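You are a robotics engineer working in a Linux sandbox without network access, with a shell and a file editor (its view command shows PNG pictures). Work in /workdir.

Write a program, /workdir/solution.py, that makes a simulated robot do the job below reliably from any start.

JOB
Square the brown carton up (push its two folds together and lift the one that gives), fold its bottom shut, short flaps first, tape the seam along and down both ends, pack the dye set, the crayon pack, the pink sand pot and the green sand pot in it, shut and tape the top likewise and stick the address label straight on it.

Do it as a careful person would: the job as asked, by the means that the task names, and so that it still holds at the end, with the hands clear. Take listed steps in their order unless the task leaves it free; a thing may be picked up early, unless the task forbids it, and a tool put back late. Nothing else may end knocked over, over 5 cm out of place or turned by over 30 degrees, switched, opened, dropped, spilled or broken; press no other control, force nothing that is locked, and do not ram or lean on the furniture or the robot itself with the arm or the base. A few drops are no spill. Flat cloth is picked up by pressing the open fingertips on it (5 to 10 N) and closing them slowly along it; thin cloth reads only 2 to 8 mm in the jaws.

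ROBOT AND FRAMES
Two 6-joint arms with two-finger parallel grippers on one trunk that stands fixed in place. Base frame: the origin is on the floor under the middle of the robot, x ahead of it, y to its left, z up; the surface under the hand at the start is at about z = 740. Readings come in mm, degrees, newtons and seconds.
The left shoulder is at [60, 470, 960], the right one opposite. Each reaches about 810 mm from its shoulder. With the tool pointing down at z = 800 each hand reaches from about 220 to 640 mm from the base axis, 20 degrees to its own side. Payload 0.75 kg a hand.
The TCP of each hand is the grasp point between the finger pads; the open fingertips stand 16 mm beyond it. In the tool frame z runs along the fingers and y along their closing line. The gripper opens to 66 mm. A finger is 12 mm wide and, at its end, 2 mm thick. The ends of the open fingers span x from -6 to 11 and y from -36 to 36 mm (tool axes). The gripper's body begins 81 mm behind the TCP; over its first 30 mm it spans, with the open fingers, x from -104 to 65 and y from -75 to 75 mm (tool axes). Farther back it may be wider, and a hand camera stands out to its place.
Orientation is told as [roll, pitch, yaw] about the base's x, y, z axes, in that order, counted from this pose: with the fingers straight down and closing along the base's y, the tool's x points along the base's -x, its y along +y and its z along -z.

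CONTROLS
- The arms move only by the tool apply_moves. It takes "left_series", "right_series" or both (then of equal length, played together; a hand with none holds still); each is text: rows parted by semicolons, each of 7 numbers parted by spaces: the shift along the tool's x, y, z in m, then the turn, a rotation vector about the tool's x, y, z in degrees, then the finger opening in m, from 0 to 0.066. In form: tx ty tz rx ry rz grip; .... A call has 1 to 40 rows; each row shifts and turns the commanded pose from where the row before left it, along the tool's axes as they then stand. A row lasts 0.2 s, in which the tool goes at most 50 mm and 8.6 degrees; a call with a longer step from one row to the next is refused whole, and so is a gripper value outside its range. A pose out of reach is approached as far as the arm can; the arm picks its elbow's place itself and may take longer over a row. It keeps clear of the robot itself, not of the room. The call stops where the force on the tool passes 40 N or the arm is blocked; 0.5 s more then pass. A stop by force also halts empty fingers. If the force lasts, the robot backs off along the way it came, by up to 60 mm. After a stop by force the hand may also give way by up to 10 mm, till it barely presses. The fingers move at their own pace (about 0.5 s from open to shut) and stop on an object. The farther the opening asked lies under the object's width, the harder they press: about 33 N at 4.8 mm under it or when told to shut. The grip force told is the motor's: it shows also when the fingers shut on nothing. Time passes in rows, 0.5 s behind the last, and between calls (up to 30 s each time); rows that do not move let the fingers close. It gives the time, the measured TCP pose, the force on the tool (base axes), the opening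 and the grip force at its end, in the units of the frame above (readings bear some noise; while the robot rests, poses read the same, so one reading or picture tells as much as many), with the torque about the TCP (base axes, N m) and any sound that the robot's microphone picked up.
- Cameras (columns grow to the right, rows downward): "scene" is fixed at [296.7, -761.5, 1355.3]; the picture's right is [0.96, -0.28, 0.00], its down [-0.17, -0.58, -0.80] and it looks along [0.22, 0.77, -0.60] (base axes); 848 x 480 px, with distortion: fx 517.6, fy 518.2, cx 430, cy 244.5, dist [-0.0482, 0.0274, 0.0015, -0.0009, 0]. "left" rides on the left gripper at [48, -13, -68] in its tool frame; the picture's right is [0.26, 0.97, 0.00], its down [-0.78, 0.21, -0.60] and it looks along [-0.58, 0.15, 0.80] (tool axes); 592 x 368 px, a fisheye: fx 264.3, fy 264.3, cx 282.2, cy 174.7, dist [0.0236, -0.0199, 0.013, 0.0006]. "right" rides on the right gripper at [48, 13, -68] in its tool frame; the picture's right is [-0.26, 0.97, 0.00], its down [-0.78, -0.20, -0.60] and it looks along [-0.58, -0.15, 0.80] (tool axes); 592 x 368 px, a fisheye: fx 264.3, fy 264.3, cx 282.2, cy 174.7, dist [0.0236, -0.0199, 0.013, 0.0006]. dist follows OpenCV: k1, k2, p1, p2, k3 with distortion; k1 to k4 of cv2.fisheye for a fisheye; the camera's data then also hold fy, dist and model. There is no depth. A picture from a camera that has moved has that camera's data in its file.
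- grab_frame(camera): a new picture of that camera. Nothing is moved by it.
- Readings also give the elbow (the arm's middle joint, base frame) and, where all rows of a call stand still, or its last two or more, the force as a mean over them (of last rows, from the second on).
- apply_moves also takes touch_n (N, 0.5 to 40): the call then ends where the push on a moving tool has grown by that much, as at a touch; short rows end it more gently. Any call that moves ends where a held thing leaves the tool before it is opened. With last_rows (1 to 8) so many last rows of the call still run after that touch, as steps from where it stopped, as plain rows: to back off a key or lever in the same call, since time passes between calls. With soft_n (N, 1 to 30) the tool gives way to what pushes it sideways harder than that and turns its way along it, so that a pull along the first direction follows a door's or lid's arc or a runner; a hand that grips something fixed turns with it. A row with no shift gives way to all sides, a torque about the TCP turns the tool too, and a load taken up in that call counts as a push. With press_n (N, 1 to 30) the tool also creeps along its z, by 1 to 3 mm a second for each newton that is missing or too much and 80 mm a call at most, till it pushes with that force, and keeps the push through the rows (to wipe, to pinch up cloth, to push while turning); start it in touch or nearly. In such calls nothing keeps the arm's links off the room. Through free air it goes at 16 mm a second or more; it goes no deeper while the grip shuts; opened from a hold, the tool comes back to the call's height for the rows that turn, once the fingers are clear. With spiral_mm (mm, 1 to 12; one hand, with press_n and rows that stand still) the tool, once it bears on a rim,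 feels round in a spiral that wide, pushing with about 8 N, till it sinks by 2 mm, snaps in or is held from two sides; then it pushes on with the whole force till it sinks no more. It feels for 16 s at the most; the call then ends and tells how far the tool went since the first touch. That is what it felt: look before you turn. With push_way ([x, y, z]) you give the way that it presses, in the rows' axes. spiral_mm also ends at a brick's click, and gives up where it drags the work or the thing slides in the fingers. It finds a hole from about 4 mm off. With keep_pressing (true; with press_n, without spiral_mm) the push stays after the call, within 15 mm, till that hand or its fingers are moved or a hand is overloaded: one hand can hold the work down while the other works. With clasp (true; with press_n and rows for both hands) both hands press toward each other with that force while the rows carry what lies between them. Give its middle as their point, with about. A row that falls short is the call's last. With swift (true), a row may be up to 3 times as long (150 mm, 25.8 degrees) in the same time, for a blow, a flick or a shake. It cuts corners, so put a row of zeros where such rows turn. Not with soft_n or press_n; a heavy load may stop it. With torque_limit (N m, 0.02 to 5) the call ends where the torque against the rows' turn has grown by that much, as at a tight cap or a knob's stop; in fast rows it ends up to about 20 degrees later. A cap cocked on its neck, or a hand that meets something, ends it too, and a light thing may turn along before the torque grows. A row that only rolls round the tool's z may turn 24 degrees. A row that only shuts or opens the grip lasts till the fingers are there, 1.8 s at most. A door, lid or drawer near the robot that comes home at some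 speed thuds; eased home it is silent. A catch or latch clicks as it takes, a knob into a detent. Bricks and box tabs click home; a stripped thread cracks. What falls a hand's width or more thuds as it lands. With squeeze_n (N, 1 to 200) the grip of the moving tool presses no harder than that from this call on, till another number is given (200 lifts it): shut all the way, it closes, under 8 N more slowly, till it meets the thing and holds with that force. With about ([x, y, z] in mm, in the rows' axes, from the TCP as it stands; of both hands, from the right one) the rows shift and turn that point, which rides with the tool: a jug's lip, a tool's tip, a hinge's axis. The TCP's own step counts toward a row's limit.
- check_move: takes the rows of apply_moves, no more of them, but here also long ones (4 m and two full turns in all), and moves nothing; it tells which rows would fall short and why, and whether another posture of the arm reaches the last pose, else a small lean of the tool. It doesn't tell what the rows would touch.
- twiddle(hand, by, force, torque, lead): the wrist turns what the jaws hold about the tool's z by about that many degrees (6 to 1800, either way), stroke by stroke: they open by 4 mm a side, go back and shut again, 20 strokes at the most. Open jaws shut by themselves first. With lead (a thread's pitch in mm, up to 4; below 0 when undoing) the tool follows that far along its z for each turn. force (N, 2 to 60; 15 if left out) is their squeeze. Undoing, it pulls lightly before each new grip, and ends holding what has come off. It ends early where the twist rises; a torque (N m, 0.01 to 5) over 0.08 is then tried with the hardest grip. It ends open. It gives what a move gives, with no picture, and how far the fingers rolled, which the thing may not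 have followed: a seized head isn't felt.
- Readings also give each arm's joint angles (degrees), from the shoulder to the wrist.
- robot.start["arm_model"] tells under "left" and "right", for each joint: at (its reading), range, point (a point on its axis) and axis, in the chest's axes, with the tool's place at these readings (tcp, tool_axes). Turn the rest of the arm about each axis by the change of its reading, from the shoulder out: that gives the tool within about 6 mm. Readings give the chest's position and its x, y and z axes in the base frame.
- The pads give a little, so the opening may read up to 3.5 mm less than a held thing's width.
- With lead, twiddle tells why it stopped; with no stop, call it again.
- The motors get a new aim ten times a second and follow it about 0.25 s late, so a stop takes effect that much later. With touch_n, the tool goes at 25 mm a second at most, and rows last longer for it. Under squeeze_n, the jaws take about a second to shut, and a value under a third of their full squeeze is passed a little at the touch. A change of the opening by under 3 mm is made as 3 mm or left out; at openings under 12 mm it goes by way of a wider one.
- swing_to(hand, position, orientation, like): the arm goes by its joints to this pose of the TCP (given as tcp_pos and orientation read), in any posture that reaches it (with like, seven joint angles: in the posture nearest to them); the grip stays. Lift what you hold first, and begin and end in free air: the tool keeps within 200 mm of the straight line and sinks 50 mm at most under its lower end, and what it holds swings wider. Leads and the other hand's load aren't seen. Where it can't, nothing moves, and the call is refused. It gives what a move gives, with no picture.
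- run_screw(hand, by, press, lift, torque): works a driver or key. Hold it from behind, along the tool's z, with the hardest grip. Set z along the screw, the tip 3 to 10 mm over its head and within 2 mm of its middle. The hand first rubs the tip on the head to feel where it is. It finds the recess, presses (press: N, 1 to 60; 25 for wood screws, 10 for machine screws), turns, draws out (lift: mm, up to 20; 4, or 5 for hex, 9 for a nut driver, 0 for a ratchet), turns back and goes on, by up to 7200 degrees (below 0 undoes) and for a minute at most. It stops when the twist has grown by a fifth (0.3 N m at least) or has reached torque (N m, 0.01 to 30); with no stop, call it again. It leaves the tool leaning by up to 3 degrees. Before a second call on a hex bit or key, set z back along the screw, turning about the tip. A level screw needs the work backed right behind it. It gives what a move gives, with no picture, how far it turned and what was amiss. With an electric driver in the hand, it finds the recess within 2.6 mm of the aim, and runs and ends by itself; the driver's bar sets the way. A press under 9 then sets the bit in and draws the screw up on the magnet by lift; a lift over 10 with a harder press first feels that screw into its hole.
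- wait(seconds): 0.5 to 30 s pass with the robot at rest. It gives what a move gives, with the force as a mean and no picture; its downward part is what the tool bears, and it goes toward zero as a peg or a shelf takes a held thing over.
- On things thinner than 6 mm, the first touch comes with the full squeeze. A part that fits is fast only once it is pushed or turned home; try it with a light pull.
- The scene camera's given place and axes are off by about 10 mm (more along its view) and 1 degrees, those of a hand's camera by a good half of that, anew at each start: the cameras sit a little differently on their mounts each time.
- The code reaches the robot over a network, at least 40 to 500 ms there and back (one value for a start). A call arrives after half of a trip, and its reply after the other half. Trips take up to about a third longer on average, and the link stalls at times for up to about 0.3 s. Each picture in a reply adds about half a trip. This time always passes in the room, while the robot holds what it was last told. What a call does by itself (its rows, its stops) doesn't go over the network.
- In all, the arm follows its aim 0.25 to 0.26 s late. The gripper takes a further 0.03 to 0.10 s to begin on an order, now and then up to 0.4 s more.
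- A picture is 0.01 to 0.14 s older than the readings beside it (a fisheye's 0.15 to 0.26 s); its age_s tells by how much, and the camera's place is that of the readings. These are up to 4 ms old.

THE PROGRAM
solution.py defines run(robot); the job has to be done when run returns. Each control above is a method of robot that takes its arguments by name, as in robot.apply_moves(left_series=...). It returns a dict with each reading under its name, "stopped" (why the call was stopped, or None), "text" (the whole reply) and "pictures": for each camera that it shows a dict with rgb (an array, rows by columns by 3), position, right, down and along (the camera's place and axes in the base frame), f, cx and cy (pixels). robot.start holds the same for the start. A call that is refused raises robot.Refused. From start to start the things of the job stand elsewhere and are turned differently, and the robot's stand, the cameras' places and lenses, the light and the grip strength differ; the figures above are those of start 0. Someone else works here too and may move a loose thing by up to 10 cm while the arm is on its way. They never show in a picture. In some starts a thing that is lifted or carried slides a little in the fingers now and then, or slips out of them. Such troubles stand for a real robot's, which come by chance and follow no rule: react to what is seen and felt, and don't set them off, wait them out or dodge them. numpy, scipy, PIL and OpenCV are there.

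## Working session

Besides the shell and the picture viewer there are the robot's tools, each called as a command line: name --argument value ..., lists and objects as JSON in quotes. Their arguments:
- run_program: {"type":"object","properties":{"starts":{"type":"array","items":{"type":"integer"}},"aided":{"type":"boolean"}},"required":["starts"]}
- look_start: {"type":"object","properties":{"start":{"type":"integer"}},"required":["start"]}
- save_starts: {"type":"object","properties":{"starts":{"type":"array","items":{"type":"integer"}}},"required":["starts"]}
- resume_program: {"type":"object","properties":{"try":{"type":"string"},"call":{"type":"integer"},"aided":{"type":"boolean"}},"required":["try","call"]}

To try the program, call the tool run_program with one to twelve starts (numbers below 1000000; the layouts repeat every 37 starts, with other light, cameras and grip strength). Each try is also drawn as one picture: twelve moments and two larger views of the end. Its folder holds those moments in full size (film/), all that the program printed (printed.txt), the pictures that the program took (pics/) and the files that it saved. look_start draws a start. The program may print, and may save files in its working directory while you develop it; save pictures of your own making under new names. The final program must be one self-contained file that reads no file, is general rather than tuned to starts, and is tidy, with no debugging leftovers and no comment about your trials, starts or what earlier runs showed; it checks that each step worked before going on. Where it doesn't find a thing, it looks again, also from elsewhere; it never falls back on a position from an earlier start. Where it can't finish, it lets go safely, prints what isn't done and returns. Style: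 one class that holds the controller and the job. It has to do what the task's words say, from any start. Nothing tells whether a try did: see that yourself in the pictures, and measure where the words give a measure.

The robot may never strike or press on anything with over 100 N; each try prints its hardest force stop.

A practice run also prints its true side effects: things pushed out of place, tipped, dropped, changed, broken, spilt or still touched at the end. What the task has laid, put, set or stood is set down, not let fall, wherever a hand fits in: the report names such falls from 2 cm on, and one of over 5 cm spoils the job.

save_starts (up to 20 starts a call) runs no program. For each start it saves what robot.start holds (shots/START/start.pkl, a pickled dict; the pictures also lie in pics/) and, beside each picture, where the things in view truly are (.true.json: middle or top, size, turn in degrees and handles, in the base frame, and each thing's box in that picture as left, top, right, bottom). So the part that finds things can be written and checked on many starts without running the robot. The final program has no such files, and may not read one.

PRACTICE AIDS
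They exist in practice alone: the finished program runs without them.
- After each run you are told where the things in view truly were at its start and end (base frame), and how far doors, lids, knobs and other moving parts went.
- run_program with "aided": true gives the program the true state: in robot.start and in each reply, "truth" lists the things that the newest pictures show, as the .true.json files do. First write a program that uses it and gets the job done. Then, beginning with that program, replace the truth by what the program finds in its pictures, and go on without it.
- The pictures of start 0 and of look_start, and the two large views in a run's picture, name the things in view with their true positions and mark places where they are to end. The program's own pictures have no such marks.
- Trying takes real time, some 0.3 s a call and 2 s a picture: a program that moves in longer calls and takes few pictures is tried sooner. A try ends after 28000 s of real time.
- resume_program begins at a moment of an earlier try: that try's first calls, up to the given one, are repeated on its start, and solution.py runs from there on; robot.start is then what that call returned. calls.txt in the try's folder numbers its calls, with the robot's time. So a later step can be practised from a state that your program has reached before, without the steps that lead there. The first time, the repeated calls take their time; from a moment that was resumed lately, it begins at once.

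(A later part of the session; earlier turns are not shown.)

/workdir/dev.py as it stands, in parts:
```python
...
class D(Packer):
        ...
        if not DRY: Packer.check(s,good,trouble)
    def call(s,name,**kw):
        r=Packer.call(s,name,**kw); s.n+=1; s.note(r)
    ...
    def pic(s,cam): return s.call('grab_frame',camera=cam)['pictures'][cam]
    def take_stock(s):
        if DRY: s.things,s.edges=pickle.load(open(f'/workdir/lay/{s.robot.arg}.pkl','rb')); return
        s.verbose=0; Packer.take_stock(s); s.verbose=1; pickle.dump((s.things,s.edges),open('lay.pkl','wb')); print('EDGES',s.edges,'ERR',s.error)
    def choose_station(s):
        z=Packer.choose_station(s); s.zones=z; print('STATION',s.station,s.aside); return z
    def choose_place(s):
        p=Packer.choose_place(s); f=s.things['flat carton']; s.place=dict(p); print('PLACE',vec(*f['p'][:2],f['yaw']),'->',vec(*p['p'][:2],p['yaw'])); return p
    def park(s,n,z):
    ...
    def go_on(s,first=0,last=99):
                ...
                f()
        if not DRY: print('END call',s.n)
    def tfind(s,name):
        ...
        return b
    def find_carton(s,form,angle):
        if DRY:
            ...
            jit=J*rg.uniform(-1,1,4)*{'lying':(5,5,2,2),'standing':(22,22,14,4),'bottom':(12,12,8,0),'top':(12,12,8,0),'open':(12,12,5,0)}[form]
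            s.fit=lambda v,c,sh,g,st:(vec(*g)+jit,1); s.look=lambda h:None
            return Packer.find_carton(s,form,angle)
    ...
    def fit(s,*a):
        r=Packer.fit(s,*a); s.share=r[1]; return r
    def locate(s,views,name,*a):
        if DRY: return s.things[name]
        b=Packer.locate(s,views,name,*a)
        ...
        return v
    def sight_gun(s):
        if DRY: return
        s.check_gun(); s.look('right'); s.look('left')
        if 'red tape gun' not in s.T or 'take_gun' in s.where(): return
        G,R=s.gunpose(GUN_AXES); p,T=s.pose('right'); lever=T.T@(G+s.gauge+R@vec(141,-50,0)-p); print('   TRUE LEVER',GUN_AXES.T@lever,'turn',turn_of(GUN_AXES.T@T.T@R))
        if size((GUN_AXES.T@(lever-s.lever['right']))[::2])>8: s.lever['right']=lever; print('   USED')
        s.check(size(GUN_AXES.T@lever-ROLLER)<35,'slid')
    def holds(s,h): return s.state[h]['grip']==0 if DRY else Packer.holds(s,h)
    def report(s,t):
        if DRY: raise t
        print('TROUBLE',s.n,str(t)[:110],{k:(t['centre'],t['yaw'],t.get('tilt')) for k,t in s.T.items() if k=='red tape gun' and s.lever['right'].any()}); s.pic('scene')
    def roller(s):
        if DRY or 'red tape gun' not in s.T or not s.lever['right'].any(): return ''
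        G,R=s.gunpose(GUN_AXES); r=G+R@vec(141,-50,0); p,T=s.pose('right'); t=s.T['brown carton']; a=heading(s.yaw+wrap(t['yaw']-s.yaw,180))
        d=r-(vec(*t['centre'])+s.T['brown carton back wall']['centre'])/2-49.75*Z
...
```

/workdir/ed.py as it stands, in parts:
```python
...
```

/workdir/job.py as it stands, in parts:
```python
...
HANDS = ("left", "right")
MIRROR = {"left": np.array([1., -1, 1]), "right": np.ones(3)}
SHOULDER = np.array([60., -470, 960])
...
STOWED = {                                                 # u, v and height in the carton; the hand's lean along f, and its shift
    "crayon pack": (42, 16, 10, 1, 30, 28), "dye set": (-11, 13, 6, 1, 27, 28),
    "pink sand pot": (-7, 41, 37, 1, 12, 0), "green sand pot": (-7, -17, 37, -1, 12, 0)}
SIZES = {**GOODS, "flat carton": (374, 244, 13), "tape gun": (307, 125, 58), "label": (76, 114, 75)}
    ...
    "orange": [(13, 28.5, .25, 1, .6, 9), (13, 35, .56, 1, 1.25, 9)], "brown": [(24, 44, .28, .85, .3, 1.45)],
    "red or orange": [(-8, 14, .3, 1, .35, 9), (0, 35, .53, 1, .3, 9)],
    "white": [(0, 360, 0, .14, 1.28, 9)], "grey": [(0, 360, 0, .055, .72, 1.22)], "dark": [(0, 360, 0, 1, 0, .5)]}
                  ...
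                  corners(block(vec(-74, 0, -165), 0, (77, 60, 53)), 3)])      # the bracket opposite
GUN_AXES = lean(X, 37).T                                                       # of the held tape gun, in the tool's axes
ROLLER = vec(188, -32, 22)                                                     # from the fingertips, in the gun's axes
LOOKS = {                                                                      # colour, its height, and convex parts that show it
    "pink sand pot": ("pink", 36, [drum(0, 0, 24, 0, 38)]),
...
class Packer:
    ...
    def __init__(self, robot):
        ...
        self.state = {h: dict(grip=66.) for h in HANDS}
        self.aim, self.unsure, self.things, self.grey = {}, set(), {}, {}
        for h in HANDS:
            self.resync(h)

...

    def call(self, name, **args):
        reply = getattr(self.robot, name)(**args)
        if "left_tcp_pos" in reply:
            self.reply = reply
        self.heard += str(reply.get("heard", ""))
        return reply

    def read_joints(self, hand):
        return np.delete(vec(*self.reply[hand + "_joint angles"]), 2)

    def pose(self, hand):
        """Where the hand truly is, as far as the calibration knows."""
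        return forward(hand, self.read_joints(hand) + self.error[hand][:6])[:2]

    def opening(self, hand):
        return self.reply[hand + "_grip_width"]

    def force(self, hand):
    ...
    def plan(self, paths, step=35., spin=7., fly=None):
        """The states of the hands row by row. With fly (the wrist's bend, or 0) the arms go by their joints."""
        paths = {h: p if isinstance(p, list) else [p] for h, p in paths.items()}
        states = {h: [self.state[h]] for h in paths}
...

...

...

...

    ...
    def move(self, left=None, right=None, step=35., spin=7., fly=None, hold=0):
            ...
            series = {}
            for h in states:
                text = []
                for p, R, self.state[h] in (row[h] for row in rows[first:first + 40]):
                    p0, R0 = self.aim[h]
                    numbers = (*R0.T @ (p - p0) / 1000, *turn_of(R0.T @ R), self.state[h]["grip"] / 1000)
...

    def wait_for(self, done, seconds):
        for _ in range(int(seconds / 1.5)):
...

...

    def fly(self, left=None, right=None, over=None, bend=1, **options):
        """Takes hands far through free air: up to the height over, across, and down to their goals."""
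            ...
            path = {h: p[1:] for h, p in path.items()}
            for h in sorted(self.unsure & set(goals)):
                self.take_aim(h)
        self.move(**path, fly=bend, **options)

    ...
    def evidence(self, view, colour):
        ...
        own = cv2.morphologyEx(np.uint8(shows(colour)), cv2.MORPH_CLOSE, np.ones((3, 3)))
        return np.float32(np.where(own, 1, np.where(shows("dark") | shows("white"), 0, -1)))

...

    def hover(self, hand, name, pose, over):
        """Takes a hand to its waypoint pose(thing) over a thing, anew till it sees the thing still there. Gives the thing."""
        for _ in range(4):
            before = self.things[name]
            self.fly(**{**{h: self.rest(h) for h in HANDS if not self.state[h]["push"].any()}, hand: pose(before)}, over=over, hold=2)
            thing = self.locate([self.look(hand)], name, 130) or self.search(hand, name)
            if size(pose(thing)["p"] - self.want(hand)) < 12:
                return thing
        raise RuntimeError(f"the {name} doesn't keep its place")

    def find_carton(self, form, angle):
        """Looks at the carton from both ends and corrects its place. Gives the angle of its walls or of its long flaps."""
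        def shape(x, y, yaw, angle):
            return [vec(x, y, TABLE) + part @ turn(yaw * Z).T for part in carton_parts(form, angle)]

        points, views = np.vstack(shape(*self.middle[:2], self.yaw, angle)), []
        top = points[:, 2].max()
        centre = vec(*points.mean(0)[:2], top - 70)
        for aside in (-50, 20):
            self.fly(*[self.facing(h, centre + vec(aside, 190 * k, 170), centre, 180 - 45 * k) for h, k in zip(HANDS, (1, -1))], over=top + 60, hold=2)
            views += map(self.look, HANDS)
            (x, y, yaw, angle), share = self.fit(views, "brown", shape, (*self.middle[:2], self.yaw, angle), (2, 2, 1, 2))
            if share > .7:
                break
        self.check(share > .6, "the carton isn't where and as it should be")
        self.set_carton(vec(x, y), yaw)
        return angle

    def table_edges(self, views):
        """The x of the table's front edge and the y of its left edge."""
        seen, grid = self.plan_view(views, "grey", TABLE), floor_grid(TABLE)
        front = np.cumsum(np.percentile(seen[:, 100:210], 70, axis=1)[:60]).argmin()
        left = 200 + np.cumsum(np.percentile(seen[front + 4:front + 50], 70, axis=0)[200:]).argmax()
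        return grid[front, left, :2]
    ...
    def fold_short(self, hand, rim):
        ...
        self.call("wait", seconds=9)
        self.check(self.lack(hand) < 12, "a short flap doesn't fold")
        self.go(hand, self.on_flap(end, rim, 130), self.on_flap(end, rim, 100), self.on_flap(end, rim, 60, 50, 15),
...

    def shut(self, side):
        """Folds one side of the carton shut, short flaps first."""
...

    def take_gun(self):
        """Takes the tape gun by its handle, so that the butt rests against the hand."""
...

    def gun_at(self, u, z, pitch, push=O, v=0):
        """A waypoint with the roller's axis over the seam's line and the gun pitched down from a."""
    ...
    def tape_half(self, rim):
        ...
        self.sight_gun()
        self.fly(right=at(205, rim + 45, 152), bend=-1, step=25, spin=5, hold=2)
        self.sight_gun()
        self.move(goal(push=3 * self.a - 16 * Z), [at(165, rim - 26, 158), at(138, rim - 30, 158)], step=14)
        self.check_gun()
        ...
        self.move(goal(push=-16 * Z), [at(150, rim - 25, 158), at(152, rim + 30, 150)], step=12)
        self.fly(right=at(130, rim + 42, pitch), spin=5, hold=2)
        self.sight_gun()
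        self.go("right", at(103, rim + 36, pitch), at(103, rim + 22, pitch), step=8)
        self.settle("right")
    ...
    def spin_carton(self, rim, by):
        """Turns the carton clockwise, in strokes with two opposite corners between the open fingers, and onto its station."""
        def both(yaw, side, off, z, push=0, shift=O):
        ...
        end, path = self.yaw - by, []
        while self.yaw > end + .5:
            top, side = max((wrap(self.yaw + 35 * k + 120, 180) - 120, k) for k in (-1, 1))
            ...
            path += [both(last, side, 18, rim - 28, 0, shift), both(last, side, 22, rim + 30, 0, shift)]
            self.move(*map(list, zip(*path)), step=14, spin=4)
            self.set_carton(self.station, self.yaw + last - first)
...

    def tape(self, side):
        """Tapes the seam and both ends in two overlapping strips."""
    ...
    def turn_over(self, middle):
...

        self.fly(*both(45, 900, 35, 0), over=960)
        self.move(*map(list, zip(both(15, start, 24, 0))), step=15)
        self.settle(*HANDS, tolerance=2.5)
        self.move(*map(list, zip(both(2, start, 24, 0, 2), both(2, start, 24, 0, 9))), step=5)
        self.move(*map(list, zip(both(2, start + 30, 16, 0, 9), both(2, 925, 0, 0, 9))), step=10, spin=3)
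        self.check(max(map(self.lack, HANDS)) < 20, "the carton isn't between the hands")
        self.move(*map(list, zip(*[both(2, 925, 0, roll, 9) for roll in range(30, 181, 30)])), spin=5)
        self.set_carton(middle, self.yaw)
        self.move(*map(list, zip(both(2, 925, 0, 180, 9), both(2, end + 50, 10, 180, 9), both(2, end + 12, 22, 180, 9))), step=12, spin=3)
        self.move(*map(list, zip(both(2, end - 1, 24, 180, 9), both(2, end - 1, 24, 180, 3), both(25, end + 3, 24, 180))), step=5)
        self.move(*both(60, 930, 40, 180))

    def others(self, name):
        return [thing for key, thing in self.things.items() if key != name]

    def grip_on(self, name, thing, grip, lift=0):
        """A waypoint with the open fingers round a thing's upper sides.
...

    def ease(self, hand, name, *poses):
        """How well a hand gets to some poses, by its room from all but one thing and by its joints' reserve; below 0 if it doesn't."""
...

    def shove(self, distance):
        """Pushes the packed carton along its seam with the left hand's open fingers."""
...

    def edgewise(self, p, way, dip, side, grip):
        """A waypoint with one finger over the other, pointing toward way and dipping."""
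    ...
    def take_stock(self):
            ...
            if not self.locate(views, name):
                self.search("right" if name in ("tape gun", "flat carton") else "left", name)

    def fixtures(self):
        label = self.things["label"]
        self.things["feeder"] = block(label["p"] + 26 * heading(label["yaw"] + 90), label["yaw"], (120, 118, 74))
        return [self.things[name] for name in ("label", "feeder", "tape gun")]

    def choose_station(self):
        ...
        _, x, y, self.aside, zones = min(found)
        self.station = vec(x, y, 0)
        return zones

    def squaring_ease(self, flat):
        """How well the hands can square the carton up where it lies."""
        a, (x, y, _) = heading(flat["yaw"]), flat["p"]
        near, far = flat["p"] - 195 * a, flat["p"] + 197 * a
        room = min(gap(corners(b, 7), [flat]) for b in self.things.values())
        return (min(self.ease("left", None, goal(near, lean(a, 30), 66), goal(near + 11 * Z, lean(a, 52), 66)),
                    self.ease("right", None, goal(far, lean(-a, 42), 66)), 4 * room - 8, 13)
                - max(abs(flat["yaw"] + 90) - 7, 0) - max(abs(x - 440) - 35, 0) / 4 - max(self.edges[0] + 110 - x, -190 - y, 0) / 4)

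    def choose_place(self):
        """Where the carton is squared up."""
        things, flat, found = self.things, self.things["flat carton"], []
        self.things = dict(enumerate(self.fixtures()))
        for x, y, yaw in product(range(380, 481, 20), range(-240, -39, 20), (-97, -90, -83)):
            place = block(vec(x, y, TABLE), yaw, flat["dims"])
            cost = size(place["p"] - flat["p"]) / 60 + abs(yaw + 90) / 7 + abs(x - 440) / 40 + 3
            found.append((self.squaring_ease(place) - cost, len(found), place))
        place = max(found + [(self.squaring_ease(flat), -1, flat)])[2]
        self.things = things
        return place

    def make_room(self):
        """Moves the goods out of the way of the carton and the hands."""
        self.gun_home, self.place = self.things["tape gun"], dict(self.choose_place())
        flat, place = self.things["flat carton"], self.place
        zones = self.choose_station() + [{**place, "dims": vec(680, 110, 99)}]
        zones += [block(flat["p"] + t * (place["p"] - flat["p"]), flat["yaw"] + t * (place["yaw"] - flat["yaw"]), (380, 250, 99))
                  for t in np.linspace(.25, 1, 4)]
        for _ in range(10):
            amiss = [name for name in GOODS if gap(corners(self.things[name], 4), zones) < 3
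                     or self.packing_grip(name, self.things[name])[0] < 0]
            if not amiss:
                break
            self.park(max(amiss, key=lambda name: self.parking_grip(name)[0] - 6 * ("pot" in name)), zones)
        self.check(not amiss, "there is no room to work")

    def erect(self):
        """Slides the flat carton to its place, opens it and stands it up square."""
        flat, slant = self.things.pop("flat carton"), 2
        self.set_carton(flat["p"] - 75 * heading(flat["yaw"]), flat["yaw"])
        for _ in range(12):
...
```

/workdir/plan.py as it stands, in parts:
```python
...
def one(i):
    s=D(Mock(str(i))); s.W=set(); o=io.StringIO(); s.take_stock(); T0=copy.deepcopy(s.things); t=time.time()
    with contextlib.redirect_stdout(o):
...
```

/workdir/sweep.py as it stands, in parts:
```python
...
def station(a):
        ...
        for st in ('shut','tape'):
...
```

View /workdir/v/a.png

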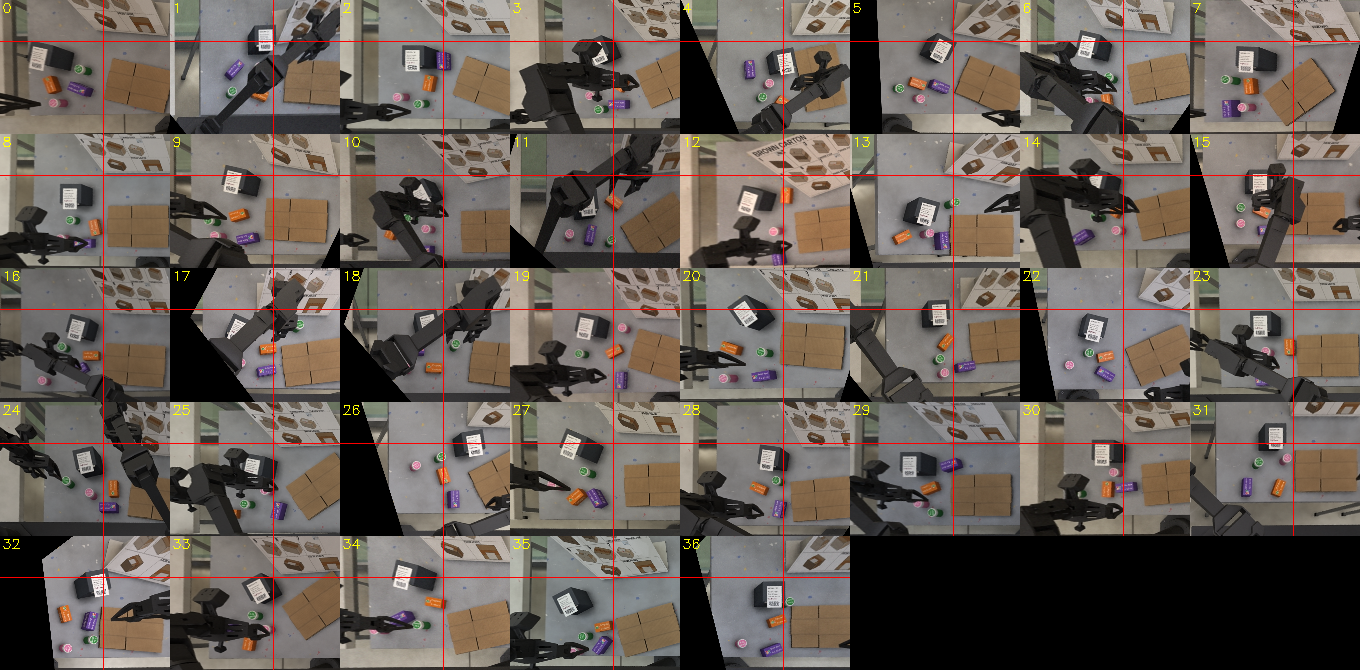

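```bash
cd /workdir && cp -r src src_082 && python3 - <<'EOF'
from ed import *
# ---- constants
sub('a','''    "crayon pack": (42, 16, 10, 1, 30, 28), "dye set": (-11, 13, 6, 1, 27, 28),
    "pink sand pot": (-7, 41, 37, 1, 12, 0), "green sand pot": (-7, -17, 37, -1, 12, 0)}''',
'''    "crayon pack": (44, 15, 18, 1, 26, 28), "dye set": (-16, 12, 11, 1, 26, 28),
    "pink sand pot": (-9, 41, 38, 1, 12, 0), "green sand pot": (-9, -17, 38, -1, 12, 0)}''')
sub('a','''(0, 35, .53, 1, .3, 9)],''','''(0, 35, .53, 1, .3, 9)], "tape": [(10, 40, .42, 1, .12, 1.8)],''')
sub('b','''GUN_AXES =''','''WRIST = np.vstack([drum(0, 0, 38, -h - 25, -h)[::5] for h in (150, 200)])
GUN_AXES =''')
sub('b','''ROLLER = vec(188, -32, 22) ''','''ROLLER = vec(180, -33, 20) ''')
sub('b','''LOOKS = {''','''TAPE = [drum(0, 0, 12.5, -24, 24), drum(-108, 58, 50, -24, 24),                # on the gun, from its roller
        np.vstack([drum(0, 0, 10, -24, 24), drum(-71, 88, 1, -24, 24)])]
LOOKS = {''')
# ---- arms
between('d','    def call(','    def read_joints','''    def call(self, name, **args):
        try:
            reply = getattr(self.robot, name)(**args)
        except self.robot.Refused as refusal:
            self.halt(refusal)
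        if "left_tcp_pos" in reply:
            self.reply = reply
        self.heard += str(reply.get("heard", ""))
        return reply

    def halt(self, why):
        """A stop sets the aims of both arms anew."""
        for hand in HANDS:
            self.resync(hand)
        raise RuntimeError(why)

''')
sub('d','''                for h in states:
                    self.resync(h)
                raise RuntimeError(reply["stopped"] or short[0])
''','''                self.halt(reply["stopped"] or short[0])
''')
sub('d','''            for h in sorted(self.unsure & set(goals)):
                self.take_aim(h)
''','''            for h in goals:
                if h in self.unsure or self.lack(h) > 12:
                    self.take_aim(h)
''')
sub('d','''    def wait_for(''','''    def set_down(self, hand, p):
        """Lowers what a hand holds to p; if it has slid in the fingers, it may land a little sooner."""
        try:
            self.go(hand, goal(p, push=O), step=7, hold=1)
        except RuntimeError as trouble:
            self.check(size(self.want(hand) - p) < 35, trouble)

    def wait_for(''')
sub('d','''    def fly(self''','''    def ease(self, hand, obstacles, *poses):
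        """How well a hand gets to some poses, by its room and by its joints' reserve; below 0 if it hardly does."""
        if not all(self.reaches(hand, g["p"], g["R"], 1) for g in poses):
            return -99
        joints = [self.solve(hand, g["p"], g["R"], bend=1) for g in poses]
        room = min(gap(g["p"] + np.vstack([fingers(g["grip"]), BODY, WRIST]) @ g["R"].T, obstacles) for g in poses)
        reserve = min(min(q[2] - BENT, spare(q) - 3, q[4] - 14, 25) for q in joints)
        return min(room - 4, 12) + reserve / 5 - 50 * (room < 4) - 14 * (reserve < 0)

    def fly(self''')
# ---- finding
sub('f','''        return np.float32(np.where(own, 1, np.where(shows("dark") | shows("white"), 0, -1)))''',
'''        enclosed = cv2.drawContours(0 * own, cv2.findContours(own, cv2.RETR_EXTERNAL, cv2.CHAIN_APPROX_SIMPLE)[0], -1, 1, cv2.FILLED)
        return np.float32(np.where(own, 1, np.where(enclosed | shows("dark") | shows("white"), 0, -1)))''')
between('f','    def hover(','    def table_edges','''    def hover(self, hand, name, pose, over):
        """Takes a hand to its waypoint pose(thing) over a thing and finds that anew. Gives it, or None if it has been moved."""
        before = pose(self.things[name])
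        self.fly(**{**{h: self.rest(h) for h in HANDS if not self.state[h]["push"].any()}, hand: before}, over=over, hold=2)
        thing = self.locate([self.look(hand)], name, 130)
        if not thing:
            self.search(hand, name)
        elif size(pose(thing)["p"] - before["p"]) < 14 and size(turn_of(pose(thing)["R"].T @ before["R"])) < 10:
            return thing
        return None

    def look_at(self, centre, aside=-50):
        """Pictures of a place on the carton from its two ends."""
        self.fly(*[self.facing(h, centre + vec(aside, 190 * k, 170), centre, 180 - 45 * k) for h, k in zip(HANDS, (1, -1))],
                 over=centre[2] + 130, hold=2)
        return list(map(self.look, HANDS))

    def find_carton(self, form, angle=0):
        """Corrects the carton's place. Gives the angle of its walls or of its long flaps."""
        def shape(x, y, yaw, angle):
            return [vec(x, y, TABLE) + part @ turn(yaw * Z).T for part in carton_parts(form, angle)]

        points, views = np.vstack(shape(*self.middle[:2], self.yaw, angle)), []
        for aside in (-50, 20):
            views += self.look_at(vec(*points.mean(0)[:2], points[:, 2].max() - 70), aside)
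            (x, y, yaw, angle), share = self.fit(views, "brown", shape, (*self.middle[:2], self.yaw, angle), (2, 2, 1, 2))
            if share > .7:
                break
        self.check(share > .6, "the carton isn't where and as it should be")
        self.set_carton(vec(x, y), yaw)
        return angle

''')
# ---- carton
sub('g','self.check(self.lack(hand) < 12, "a short flap','self.check(self.lack(hand) < 24, "a short flap')
between('g','    def shut(self',None,'''    def fold_shorts(self, rim):
        self.pinch("left", -70, 1, rim, 45)
        if self.opening("right") < 8:
            self.unpinch("right")
        self.fold_short("right", rim)
        self.pinch("right", 62, 1, rim, 38)
        self.unpinch("left")
        self.fold_short("left", rim)
        self.unpinch("right")

    def shut(self, side):
        """Folds one side of the carton shut, short flaps first."""
        form = ("standing", 88) if side == "bottom" else ("open", 0)
        self.persist(lambda: self.fold_shorts(RIM[side]), 3, lambda: self.find_carton(*form))
        self.persist(lambda: self.fold_long(RIM[side]), 3, lambda: self.find_carton(*form))
''')
# ---- tape
between('h','    def take_gun(','    def gun_at(','''    def over_gun(self, gun, lift=140, back=75, tilt=5, grip=66):
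        along = heading(gun["yaw"])
        return goal(gun["p"] - (42 + back) * along - 17 * np.cross(Z, along) + (8 + lift) * Z, lean(along, tilt), grip)

    def find_gun(self):
        self.check(any(self.hover("right", "tape gun", self.over_gun, 900) for _ in range(4)), "the tape gun doesn't keep its place")
        return self.things["tape gun"]

    def take_gun(self):
        """Takes the tape gun by its handle, so that the butt rests against the hand."""
        gun = self.find_gun()
        self.go("right", self.over_gun(gun, 70, 0, 28, 46), self.over_gun(gun, 0, 0, 28, 46), step=18)
        self.ease_off("right")
        self.go("right", goal(grip=0), hold=1)
        self.check_gun()
        self.lever["right"], self.gun_home = GUN_AXES @ ROLLER, self.gun_home or gun
        self.fly(right=goal(self.want("right") + 170 * Z, self.state["right"]["R"], push=3 * Z), step=15)
        self.check_gun()

    def check_gun(self):
        self.check(18 < self.opening("right") < 24.5, "the tape gun doesn't sit in the fingers")

    def sight_gun(self):
        """Measures with the left hand's camera where the roller sits in the right hand's grip."""
        self.check_gun()
        p, R = self.pose("right")
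        (u, w), share = self.fit([self.look("left")], "tape", lambda u, w: [
            p + (part + (u, ROLLER[1], w)) @ (R @ GUN_AXES).T for part in TAPE], ROLLER[::2], (2, 2))
        self.lever["right"] = GUN_AXES @ vec(u, ROLLER[1], w)
        self.check(share > .55 and abs(u - ROLLER[0]) < 16 and abs(w - ROLLER[2]) < 25, "the tape gun has slid in the fingers")

    def put_gun(self):
        """Lays the tape gun where it belongs, drawing it backward so that it comes to lie flat even if it droops."""
        G = turn(self.gun_home["yaw"] * Z)
        R, back = G @ GUN_AXES.T, -G[:, 0]
        p = self.gun_home["p"] + G @ vec(134 - (GUN_AXES.T @ self.lever["right"])[0], -17, 11)
        self.fly(right=goal(p + 190 * Z - 40 * back, R, push=3 * Z), over=self.want("right")[2] + 1 if self.unsure else None, step=25, spin=5)
        self.go("right", goal(p + 40 * Z - 8 * back), step=20)
        self.set_down("right", p)
        self.things["tape gun"] = self.gun_home

    def leave_gun(self):
        """Puts the tape gun down if the hand still has it, and takes the hand up."""
        for _ in range(2):
            if self.holds("right") and self.attempt(self.put_gun):
                break
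        self.go("right", goal(grip=46, push=O), hold=1)
        self.lever["right"] = O
        self.fly(right=self.raised("right", self.state["right"], 960))

    def restore_gun(self):
        """Sees to it that the tape gun lies as it lay."""
        for _ in range(4):
            gun = self.find_gun()
            if size(gun["p"] - self.gun_home["p"]) < 25 and abs(wrap(gun["yaw"] - self.gun_home["yaw"])) < 15:
                return
            self.persist(self.take_gun, 3)
            self.leave_gun()
        raise RuntimeError("the tape gun isn't back in its place")

''')
sub('h','''bend=-1, step=25, spin=5, hold=2)
        self.sight_gun()
''','''bend=-1, step=25, spin=5)
        self.check_gun()
''')
sub('h','''        self.fly(right=at(130, rim + 42, pitch), spin=5, hold=2)
        self.sight_gun()
''','''        self.fly(right=at(130, rim + 42, pitch), spin=5)
        self.check_gun()
''')
sub('h','"""Turns the carton clockwise, in strokes','"""Turns the carton clockwise (or a little back), in strokes')
sub('h','while self.yaw > end + .5:','while not path or self.yaw > end + .5:')
between('h','    def tape(self',None,'''    def lay_strip(self, side):
        """Sets the carton right on its station, holds it shut and tapes its right half."""
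        rim = RIM[side]
        self.find_carton(side, 15)
        if abs(self.yaw - SEAM) > 7 or size(self.middle - self.station) > 20:
            self.spin_carton(rim, self.yaw - SEAM)
            self.find_carton(side, 15)
        self.hold_shut(rim)
        self.take_gun()
        self.tape_half(rim)
        self.leave_gun()
        self.go("left", goal(self.want("left") + 60 * Z, push=O), step=15)

    def tape(self, side):
        """Tapes the seam and both ends in two overlapping strips."""
        self.persist(lambda: self.lay_strip(side), 6)
        self.find_carton(side)
        self.spin_carton(RIM[side], self.yaw - SEAM + 180)
        self.persist(lambda: self.lay_strip(side), 6)
''')
# ---- goods and label
between('i','        self.fly(*both(45, 900','    def others(','''        self.fly(*both(45, 900, 35, 0), over=960)
        self.move(*both(15, start, 12, 0), step=15)
        self.settle(*HANDS, tolerance=2.5)
        self.move(*zip(both(2, start, 12, 0, 2), both(2, start, 12, 0, 9)), step=5, hold=1)
        self.move(*zip(both(2, start + 30, 8, 0, 9), both(2, 925, 0, 0, 9)), step=10, spin=3)
        self.check(max(map(self.lack, HANDS)) < 20, "the carton isn't between the hands")
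        self.move(*zip(*[both(2, 925, 0, roll, 9) for roll in range(30, 181, 30)]), spin=5)
        self.set_carton(middle, self.yaw)
        self.move(*zip(both(2, 925, 0, 180, 9), both(2, end + 50, 4, 180, 9), both(2, end + 12, 10, 180, 9)), step=12, spin=3)
        self.move(*zip(both(2, end - 1, 12, 180, 9), both(2, end - 1, 12, 180, 3), both(18, end + 3, 15, 180)), step=5)
        self.move(*zip(both(25, end + 50, 24, 180), both(60, 930, 40, 180)))

''')
sub('d','paths = {h: p if isinstance(p, list) else [p] for h, p in paths.items()}','paths = {h: [p] if isinstance(p, dict) else p for h, p in paths.items()}')
sub('h','self.move(*map(list, zip(*path)), step=14, spin=4)','self.move(*zip(*path), step=14, spin=4)')
between('i','    def others(','    def grip_on(','''    def others(self, *names):
        return [thing for name, thing in self.things.items() if name not in names]

    def outline(self, u, height, margin):
        """The block that the carton takes up, shifted along its seam."""
        return block(self.spot(u, 0, TABLE), self.yaw, (2 * (LONG + margin), 2 * (WIDE + margin), height - TABLE))

''')
between('i','    def ease(','    def shove(','''    def best_grip(self, name, thing, obstacles, *choices):
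        """The ease, the hand and the grip of the best way to take a thing, among the given tilts, shifts and rolls."""
        return max((self.ease(hand, obstacles, self.grip_on(name, thing, grip), self.grip_on(name, thing, grip, 65))
                    - (abs(grip[1] - 20) + 2 * abs(grip[2]) * (len(choices[1]) > 1) + 8 * abs(grip[3])) / 20 - 3 * (hand == "right"), hand, grip)
                   for hand, grip in product(HANDS, product(range(0, 360, 20 if "pot" in name else 180), *choices)))

    def packing_grip(self, name, thing):
        gone = list(STOWED)[:list(STOWED).index(name) + 1]
        return self.best_grip(name, thing, self.others(*gone) + [self.open_carton], STOWED[name][4:5], STOWED[name][5:], (0,))

    def parking_grip(self, name):
        more = [(0,), (0,)] if "pot" in name else [(-36, -20, 0, 20, 36), (-14, 0, 14)]
        return self.best_grip(name, self.things[name], self.others(name), (8, 18, 28, 40), *more)

    def holds(self, hand):
        return self.opening(hand) > 15 and self.state[hand]["grip"] == 0

    def bring(self, hand, end, over):
        """Carries what a hand holds to a waypoint at which it stands."""
        self.check(self.holds(hand), "the thing isn't in the fingers")
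        self.fly(**{hand: self.raised(hand, goal(end["p"], end["R"]), over)}, over=over, step=25)
        self.go(hand, goal(end["p"] + 30 * Z), step=20)
        self.check(self.holds(hand), "the thing isn't in the fingers")
        self.set_down(hand, end["p"])

    def transfer(self, name, hand, grip, end):
        """Takes a thing up and lets go of it at the waypoint end. Tells whether it got there; if not, finds it anew."""
        def pose(thing, lift=65):
            return self.grip_on(name, {**thing, "yaw": yaw + ("pot" not in name) * wrap(thing["yaw"] - yaw, 180)}, grip, lift)

        def carry():
            self.go(hand, pose(found, 40), pose(found, 0), step=10)
            self.check(self.lack(hand) < 10, f"the fingers don't get round the {name}")
            self.ease_off(hand)
            self.go(hand, goal(grip=0), hold=1)
            self.go(hand, goal(pose(found, 60)["p"]), step=12)
            self.bring(hand, end, over)

        yaw, over = self.things[name]["yaw"], 943 if "carton" in self.things else 865
        found = self.hover(hand, name, pose, 950)
        if not found:
            return False
        there = self.attempt(carry)
        if not there and self.holds(hand):
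            self.attempt(lambda: self.bring(hand, pose(found, 0), over))
        elif "carton" in self.things:
            there = gap(vec(self.want(hand) * (1, 1, 0) + TABLE * Z), [self.things["carton"]]) < -20 or there
        self.go(hand, goal(grip=62), hold=1)
        self.go(hand, self.raised(hand, self.state[hand], over), step=20)
        if not there:
            self.search(hand, name)
        return there

    def park(self, name, zones):
        """Moves a thing to a free place outside the zones, from which it can be packed. The right hand only passes it on to the left."""
        ease, hand, grip = self.parking_grip(name)
        self.check(ease > -20, f"no hand gets at the {name}")
        others, found, best = self.others(name), [], (-np.inf, 0, None)
        for x, y, swing in product(np.arange(max(self.edges[0] + 45, 255), 690, 20), np.arange(self.edges[1] - 42, -20, -20), (0, -40, 40)):
            place = block(vec(x, y, TABLE), bearing(vec(x, y, 0) - MIRROR[hand] * SHOULDER) + swing - grip[0], GOODS[name])
            points = corners(place, 3)
            room = min(gap(points, others) - 18, gap(points, zones if hand == "left" else zones[:1]) - 8,
                       self.edges[1] - points[:, 1].max(), points[:, 0].min() - self.edges[0])
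            far = size((place["p"] - MIRROR["left"] * SHOULDER)[:2]) - (330 if "pot" in name else 460)
            if room > 0:
                found.append((min(room, 14) - abs(far) / 20 - abs(swing) / 20, len(found), place))
        for _, i, place in sorted(found)[::-1]:
            ease = self.ease(hand, others, self.grip_on(name, place, grip), self.grip_on(name, place, grip, 65))
            best = max(best, (min(ease, self.packing_grip(name, place)[0]) if ease > 0 else ease, i, place))
            if best[0] > 8:
                break
        self.check(best[0] > 0, f"there is no room for the {name}")
        if self.transfer(name, hand, grip, self.grip_on(name, best[2], grip)):
            self.things[name] = best[2]

    def stowed(self, name):
        """The waypoint at which a thing is let go in the carton, clear of the short flaps' sweep."""
        u, v, base, way, tilt, shift = STOWED[name]
        place = block(self.spot(u, v, TABLE + base), self.yaw, GOODS[name])
        return {**self.grip_on(name, place, (90 * way, tilt, shift, 0)), "R": turn(-u / 4 * self.f) @ lean(way * self.f, tilt)}

    def pack(self, name):
        """Puts a thing in its place in the carton, by way of a handier place if it needs one."""
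        for _ in range(8):
            ease, hand, grip = self.packing_grip(name, self.things[name])
            if ease < -3:
                self.park(name, [self.open_carton])
            elif self.transfer(name, hand, grip, self.stowed(name)):
                del self.things[name]
                return
        raise RuntimeError(f"the {name} isn't in the carton")

''')
between('i','    def edgewise(',None,'''    def edgewise(self, p, way, dip, side, slew, grip):
        """A waypoint with one finger over the other, on a plane that dips toward way, and slewed in that plane."""
        return goal(p, frame(cos(dip) * way - sin(dip) * Z, side * np.cross(Z, way)) @ turn(slew * Y), grip)

    def peel(self, label, dip, *hold):
        """The waypoints by which a finger scoops up the label's overhanging end till the other meets it, and peels it off."""
        way = heading(label["yaw"] + 90)
        crease = label["p"] + 75 * Z - 19 * way
        ahead, up = cos(dip) * way - sin(dip) * Z, sin(dip) * way + cos(dip) * Z
        scoop = [(crease - 38 * (cos(t * dip) * way - sin(t * dip) * Z) + 21 * ahead + 17 * (1 - t) * up, 34 * (1 - t)) for t in (0, .5, 1)]
        first, last = scoop[0][0] - 3 * Z, scoop[2][0]
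        path = [(first - 25 * way + 70 * Z, 34), (first - 25 * way, 34), (first, 34), *scoop[1:],
                (last - 20 * way + 20 * Z, 0), (last - 40 * way + 110 * Z, 0)]
        return [self.edgewise(p, way, dip, *hold, grip) for p, grip in path]

    def on_label(self, hand, back, up, hold=None, grip=0):
        """A waypoint over the label's place, back from the end that the hand lays first: its own, or that of the other hand."""
        way = self.a if hand == "left" else -self.a
        p = self.spot(0, -33, RIM["top"] + up) + (57 - back) * way
        return self.edgewise(p, way, 55, *hold, grip) if hold else goal(p, lean(-way, 42), 44)

    def label_ease(self, hand, dip, *hold):
        path, carton = self.peel(self.things["label"], dip, *hold), self.outline(0, RIM["top"] + 3, 8)
        return min(self.ease(hand, self.others("label") + [carton], *path[:3], path[-1]) + dip / 10,
                   self.ease(hand, self.others(), *[self.on_label(hand, *at, hold) for at in ((38, 110), (84, 15), (170, 80))]) + 2,
                   self.ease(OTHER[hand], [], *[self.on_label(hand, *at) for at in ((19, 0), (104, 60))]) + 6) - abs(hold[1]) / 8

    def take_label(self):
        """Peels the label off its feeder, after pushing the carton out of the way if need be. Gives the hand and how it holds."""
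        middle, found = self.middle, []
        for distance in (0, 40, 80, 120):
            self.set_carton(middle + distance * self.a, self.yaw)
            found += [(self.label_ease(*how) - distance / 20, distance, *how)
                      for how in product(HANDS, (55, 48, 40, 32), (1, -1), (-45, -30, -15, 0, 15, 30, 45))]
        self.set_carton(middle, self.yaw)
        ease, distance, hand, dip, *hold = max(found)
        self.check(ease > -30, "no hand gets at the label")
        if distance:
            self.shove(distance)
            self.find_carton("top")
        self.check(any(self.hover(hand, "label", lambda label: self.peel(label, dip, *hold)[0], 960) for _ in range(2)),
                   "the label isn't on its feeder")
        path = self.peel(self.things["label"], dip, *hold)
        self.go(hand, path[1], step=15)
        self.settle(hand)
        self.go(hand, path[2], step=5)
        self.go(hand, *path[3:5], step=3, hold=3)
        self.go(hand, *path[5:], step=8)
        return hand, hold

    def stick_label(self):
        """Lays the label along the front top flap, far end first; the other hand holds it down and presses it on."""
        def lay(back, up, grip=0):
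            return self.on_label(hand, back, up, hold, grip)

        def press(back):
            self.go(other, goal(self.want(other) + 12 * Z, push=O), self.on_label(hand, back, 12), step=12)
            self.go(other, {**self.on_label(hand, back, 1), "push": -4 * Z}, goal(push=-9 * Z), step=4, hold=1)

        hand, hold = self.take_label()
        other = OTHER[hand]
        self.fly(**{hand: lay(38, 110), other: self.on_label(hand, -90, 80)}, over=RIM["top"] + 125)
        self.settle(hand)
        self.go(hand, lay(38, 80), lay(58, 52), lay(76, 30), lay(84, 15), step=6)
        self.go(other, self.on_label(hand, 10, 15), step=15)
        self.settle(other)
        press(19)
        press(50)
        self.go(hand, lay(86, 15, 12), hold=2)
        self.go(hand, lay(102, 9, 12), lay(135, 12, 12), lay(170, 80, 12), step=5)
        for back in (70, 86, 104):
            press(back)
        self.go(other, goal(self.want(other) + 60 * Z, push=O), step=15)

    def label(self):
        """Sticks the label on and looks whether it sits straight; tries anew if it has stayed on its feeder."""
        def shape(u, v, yaw):
            return [self.spot(u, v, RIM["top"]) + box(-57, 57, -38, 38, 0, 1) @ turn((self.yaw + yaw) * Z).T]

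        for _ in range(3):
            self.find_carton("top")
            if not self.attempt(self.stick_label):
                self.let_go()
            views = self.look_at(self.spot(0, 0, RIM["top"] - 40))
            (_, _, yaw), share = self.fit(views, "white", shape, (0, -33, 0), (2, 2, 1))
            if share > .2:
                return self.check(abs(yaw) < 12, "the label isn't straight")
            self.check(self.locate(views, "label", 25), "the label is neither on the carton nor on its feeder")
        raise RuntimeError("the label doesn't come off its feeder")
''')
sub('a','MIRROR =','OTHER = dict(zip(HANDS, HANDS[::-1]))\nMIRROR =')
sub('c','''        self.aim, self.unsure, self.things, self.grey = {}, set(), {}, {}
''','''        self.aim, self.unsure, self.things, self.grey, self.gun_home = {}, set(), {}, {}, None
''')
# ---- job
between('j','    def report(','    def take_stock','''    def attempt(self, action):
        """Tells whether an action worked, and keeps its trouble if not."""
        try:
            action()
        except RuntimeError as trouble:
            self.trouble = str(trouble)
            print(f"That didn't work: {trouble}")
            return False
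        return True

    def persist(self, action, tries, look_again=None):
        """Tries an action till it works; after each failure the hands let go."""
        for left in reversed(range(tries)):
            if self.attempt(action):
                return
            self.check(left, self.trouble)
            self.let_go()
            if look_again:
                look_again()

    def let_go(self):
        """Puts the tape gun down, opens the fingers where they hold something and lifts both hands clear."""
        if self.lever["right"].any():
            self.leave_gun()
        self.move(*[goal(grip=min(self.opening(h) + 25, 66), push=O) for h in HANDS], hold=2)
        self.fly(*[self.raised(h, self.state[h], self.want(h)[2] + 40) for h in HANDS], bend=0, step=15)
        self.fly(*map(self.rest, HANDS), over=1020)

''')
between('j','    def fixtures(','    def choose_station','''    def fixtures(self):
        return [self.things[name] for name in ("label", "feeder", "tape gun")]

''')
sub('j','''"flat carton") else "left", name)
''','''"flat carton") else "left", name)
        label, self.flat = self.things["label"], self.things.pop("flat carton")
        self.things["feeder"] = block(label["p"] + 26 * heading(label["yaw"] + 90), label["yaw"], (120, 118, 74))
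''')
sub('j','''        self.station = vec(x, y, 0)
''','''        self.station = vec(x, y, 0)
        self.set_carton(self.station, SEAM)
        self.open_carton = self.outline(-self.aside, RIM["open"], 14)
''')
between('j','    def squaring_ease(',None,'''    def squaring_ease(self, flat):
        """How well the hands can square the carton up where it lies."""
        a, (x, y, _), fixed = heading(flat["yaw"]), flat["p"], self.fixtures()
        near, far = flat["p"] - 195 * a, flat["p"] + 197 * a
        room = min(gap(corners(b, 7), [flat]) for b in fixed)
        return (min(self.ease("left", fixed, goal(near, lean(a, 30), 66), goal(near + 11 * Z, lean(a, 52), 66)),
                    self.ease("right", fixed, goal(far, lean(-a, 42), 66)), 4 * room - 8, 13)
                - max(abs(flat["yaw"] + 90) - 7, 0) - max(abs(x - 440) - 35, 0) / 4 - max(self.edges[0] + 110 - x, -190 - y, 0) / 4)

    def choose_place(self):
        """Where the carton is squared up."""
        found = [(self.squaring_ease(self.flat), -1, self.flat)]
        for x, y, yaw in product(range(380, 481, 20), range(-240, -39, 20), (-97, -90, -83)):
            place = block(vec(x, y, TABLE), yaw, self.flat["dims"])
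            cost = size(place["p"] - self.flat["p"]) / 60 + abs(yaw + 90) / 7 + abs(x - 440) / 40 + 3
            found.append((self.squaring_ease(place) - cost, len(found), place))
        return max(found)[2]

    def make_room(self):
        """Moves the goods out of the way of the carton and the hands."""
        flat = self.flat
        self.place = place = self.choose_place()
        zones = [block(flat["p"] + t * (place["p"] - flat["p"]), flat["yaw"] + t * (place["yaw"] - flat["yaw"]), (380, 250, 99))
                 for t in np.linspace(0, 1, 5)]
        zones += self.choose_station() + [{**place, "dims": vec(680, 110, 99)}]
        for _ in range(16):
            amiss = [name for name in GOODS if gap(corners(self.things[name], 4), zones[1:]) < 3
                     or self.packing_grip(name, self.things[name])[0] < 0]
            if not amiss:
                return
            order = sorted(amiss, key=lambda name: 6 * ("pot" in name) - self.parking_grip(name)[0])
            self.check(any(self.attempt(lambda: self.park(name, zones)) for name in order), "there is no room to work")
        raise RuntimeError("the goods don't get out of the way")

    def open_up(self):
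        """Slides the flat carton to its place, opens it and stands it up."""
        self.set_carton(self.flat["p"] - 75 * heading(self.flat["yaw"]), self.flat["yaw"])
        for _ in range(12):
            self.slant = self.find_carton("lying", self.slant)
            self.flat = {**self.flat, "p": self.spot(75, 0, TABLE), "yaw": self.yaw}
            if self.slant > 20:
                self.stand_up(self.slant, self.station + 120 * heading(SEAM), SEAM)
                return
            if size(self.flat["p"] - self.place["p"]) > 15 or abs(self.yaw - self.place["yaw"]) > 4:
                self.drag(self.flat, self.place)
            else:
                self.square_up()
                self.slant = 30
        raise RuntimeError("the carton doesn't open")

    def erect(self):
        """Opens the carton and stands it up square, bottom up. If it slips on the way, it may have landed either way."""
        def find_standing():
            self.find_carton("standing", self.slant)

        for _ in range(5):
            if not self.attempt(self.open_up):
                self.let_go()
            if self.attempt(find_standing):
                return self.persist(lambda: self.lock_square(120), 3, find_standing)
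        raise RuntimeError("the carton doesn't stand")

    def fill(self):
        """Turns the carton over and packs it."""
        self.find_carton("bottom")
        self.turn_over(self.station - self.aside * heading(SEAM))
        self.find_carton("open")
        self.things["carton"] = self.open_carton = self.outline(0, RIM["open"], 5)
        for name in STOWED:
            self.pack(name)
        del self.things["carton"]
        if self.aside:
            self.shove(self.aside)
        self.find_carton("open")

    def steps(self):
        return [("finding the things", self.take_stock), ("making room", self.make_room), ("squaring the carton up", self.erect),
                ("folding the bottom", lambda: self.shut("bottom")), ("taping the bottom", lambda: self.tape("bottom")),
                ("packing", self.fill), ("folding the top", lambda: self.shut("top")), ("taping the top", lambda: self.tape("top")),
                ("putting the tape gun back", self.restore_gun), ("sticking the label on", self.label)]

    def work(self):
        """Does the steps in their order, as far as they succeed, and takes the hands away."""
        steps = self.steps()
        while steps and self.attempt(steps[0][1]):
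            steps.pop(0)
        print("Not done: " + ", ".join(name for name, _ in steps) if steps else "The carton is packed, taped and labelled.")
        self.attempt(self.let_go)


def run(robot):
    Packer(robot).work()
''')
sub('c','''        self.aim, self.unsure''','''        self.slant, self.trouble = 2, ""                       # of the carton's walls; what last went wrong
        self.aim, self.unsure''')
# ---- dev wrapper
between('dev.py','    def sight_gun(s):','    def roller(s):','''    def sight_gun(s):
        if DRY: return
        try: Packer.sight_gun(s)
        finally: print('   LEVER',GUN_AXES.T@s.lever['right'],'%.2f'%s.share,s.roller())
    def holds(s,h): return s.state[h]['grip']==0 if DRY else Packer.holds(s,h)
    def attempt(s,f):
        try: f()
        except RuntimeError as t:
            if DRY and 'room for' not in str(t) and 'no hand' not in str(t): raise
            s.trouble=str(t); print('TROUBLE',s.n,str(t)[:100],[f"{x.name}:{x.lineno}" for x in traceback.extract_tb(t.__traceback__) if x.name not in('attempt','<lambda>','move','go','fly','check','halt','persist')][-2:])
            if not DRY: s.pic('scene')
            return False
        return True
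''')
sub('dev.py',"if DRY: s.things,s.edges=pickle.load(open(f'/workdir/lay/{s.robot.arg}.pkl','rb')); return",
"""if DRY:
            s.things,s.edges=pickle.load(open(f'/workdir/lay/{s.robot.arg}.pkl','rb')); label,s.flat=s.things['label'],s.things.pop('flat carton')
            s.things['feeder']=block(label['p']+26*heading(label['yaw']+90),label['yaw'],(120,118,74)); return""")
sub('dev.py',"pickle.dump((s.things,s.edges),open('lay.pkl','wb'))","pickle.dump(({**s.things,'flat carton':s.flat},s.edges),open('lay.pkl','wb'))")
sub('dev.py',"f=s.things['flat carton']; s.place","f=s.flat; s.place")
sub('dev.py',"def find_carton(s,form,angle):","def find_carton(s,form,angle=0):")
sub('dev.py',"s.fit=lambda v,c,sh,g,st:(vec(*g)+jit,1)","s.fit=lambda v,c,sh,g,st:(vec(*g)+(jit if len(g)==4 else 0),1)")
sub('dev.py',"        r=Packer.fit(s,*a); s.share=r[1]; return r","        r=Packer.fit(s,*a); s.share=r[1]\n        if a[1]=='white' and not a[3][0]: print('   LABEL ON',r)\n        return r")
sub('dev.py',"        if not DRY: print('END call',s.n)","        s.let_go()\n        if not DRY: print('END call',s.n)")
sub('plan.py',"T0=copy.deepcopy(s.things);","T0=copy.deepcopy({**s.things,'f':s.flat});")
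sub('sweep.py',"s.station=(s.middle,yaw)","s.station=s.middle")
EOF
export OMP_NUM_THREADS=1; time JIT=1 python3 plan.py 9 $(seq 0 17) 2>&1 | sed 's/PLACE.*STATION//' | cut -c1-260
```

```text
0  [380. -10.   0.] 30 parks 3 15s left SINGULAR@stick_label
1  [380. -10.   0.] 30 parks 3 16s 
2  [370. -50.   0.] 60 parks 5 19s left LIMIT@turn_over; left SINGULAR@turn_over; right SINGULAR@stand_up
3  [380. -10.   0.] 30 parks 4 16s left LIMIT@turn_over
4  [350. -50.   0.] 50 parks 3 16s FAIL@checkd gets; left DECK@spin_carton; left LIMIT@turn_over; right DECK@dab; right DECK@spin_carton; right DECK@stand_up; right DECK@tape_half; right LIMIT@put_gun; right SINGULAR@drag
5  [380. -10.   0.] 30 parks 3 17s left LIMIT@turn_over; left SINGULAR@turn_over
6  [380. -10.   0.] 30 parks 3 16s left SINGULAR@stick_label
7  [380. -10.   0.] 30 parks 2 16s left LIMIT@turn_over; left SINGULAR@turn_over; right DECK@stand_up; right SINGULAR@put_gun; right SINGULAR@take_gun
8  [380. -10.   0.] 30 parks 4 17s 
9  [380. -10.   0.] 30 parks 2 15s left LIMIT@turn_over
10  [350. -50.   0.] 50 parks 4 18s left DECK@spin_carton; left DECK@turn_over; left LIMIT@turn_over; left SINGULAR@turn_over; right DECK@spin_carton; right DECK@stand_up; right LIMIT@put_gun; right SINGULAR@drag; right SINGULAR@stick_label
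11  [350. -50.   0.] 50 parks 3 11s FAIL@checkd gets; FAIL@checkis no ; left LIMIT@turn_over; left SINGULAR@turn_over; right DECK@stand_up; right LIMIT@put_gun; right SINGULAR@drag
12  [380. -40.   0.] 60 parks 3 10s FAIL@checkd gets; FAIL@checkis no ; left SINGULAR@turn_over; right LIMIT@stand_up; right SINGULAR@stand_up
13  [350. -10.   0.] 10 parks 3 15s left DECK@spin_carton; left SINGULAR@turn_over; right DECK@spin_carton; right DECK@stand_up; right SINGULAR@drag; right SINGULAR@set_down
14  [380. -10.   0.] 30 parks 4 15s left LIMIT@turn_over
15  [380. -10.   0.] 30 parks 3 15s left SINGULAR@turn_over; right SINGULAR@put_gun; right SINGULAR@take_gun
16  [370. -20.   0.] 30 parks 2 13s right DECK@dab; right DECK@stand_up; right DECK@tape_half
17  [380. -10.   0.] 30 parks 3 13s FAIL@checkis no ; left LIMIT@turn_over
real	2m19.779s
user	4m32.319s
sys	0m0.123s
```

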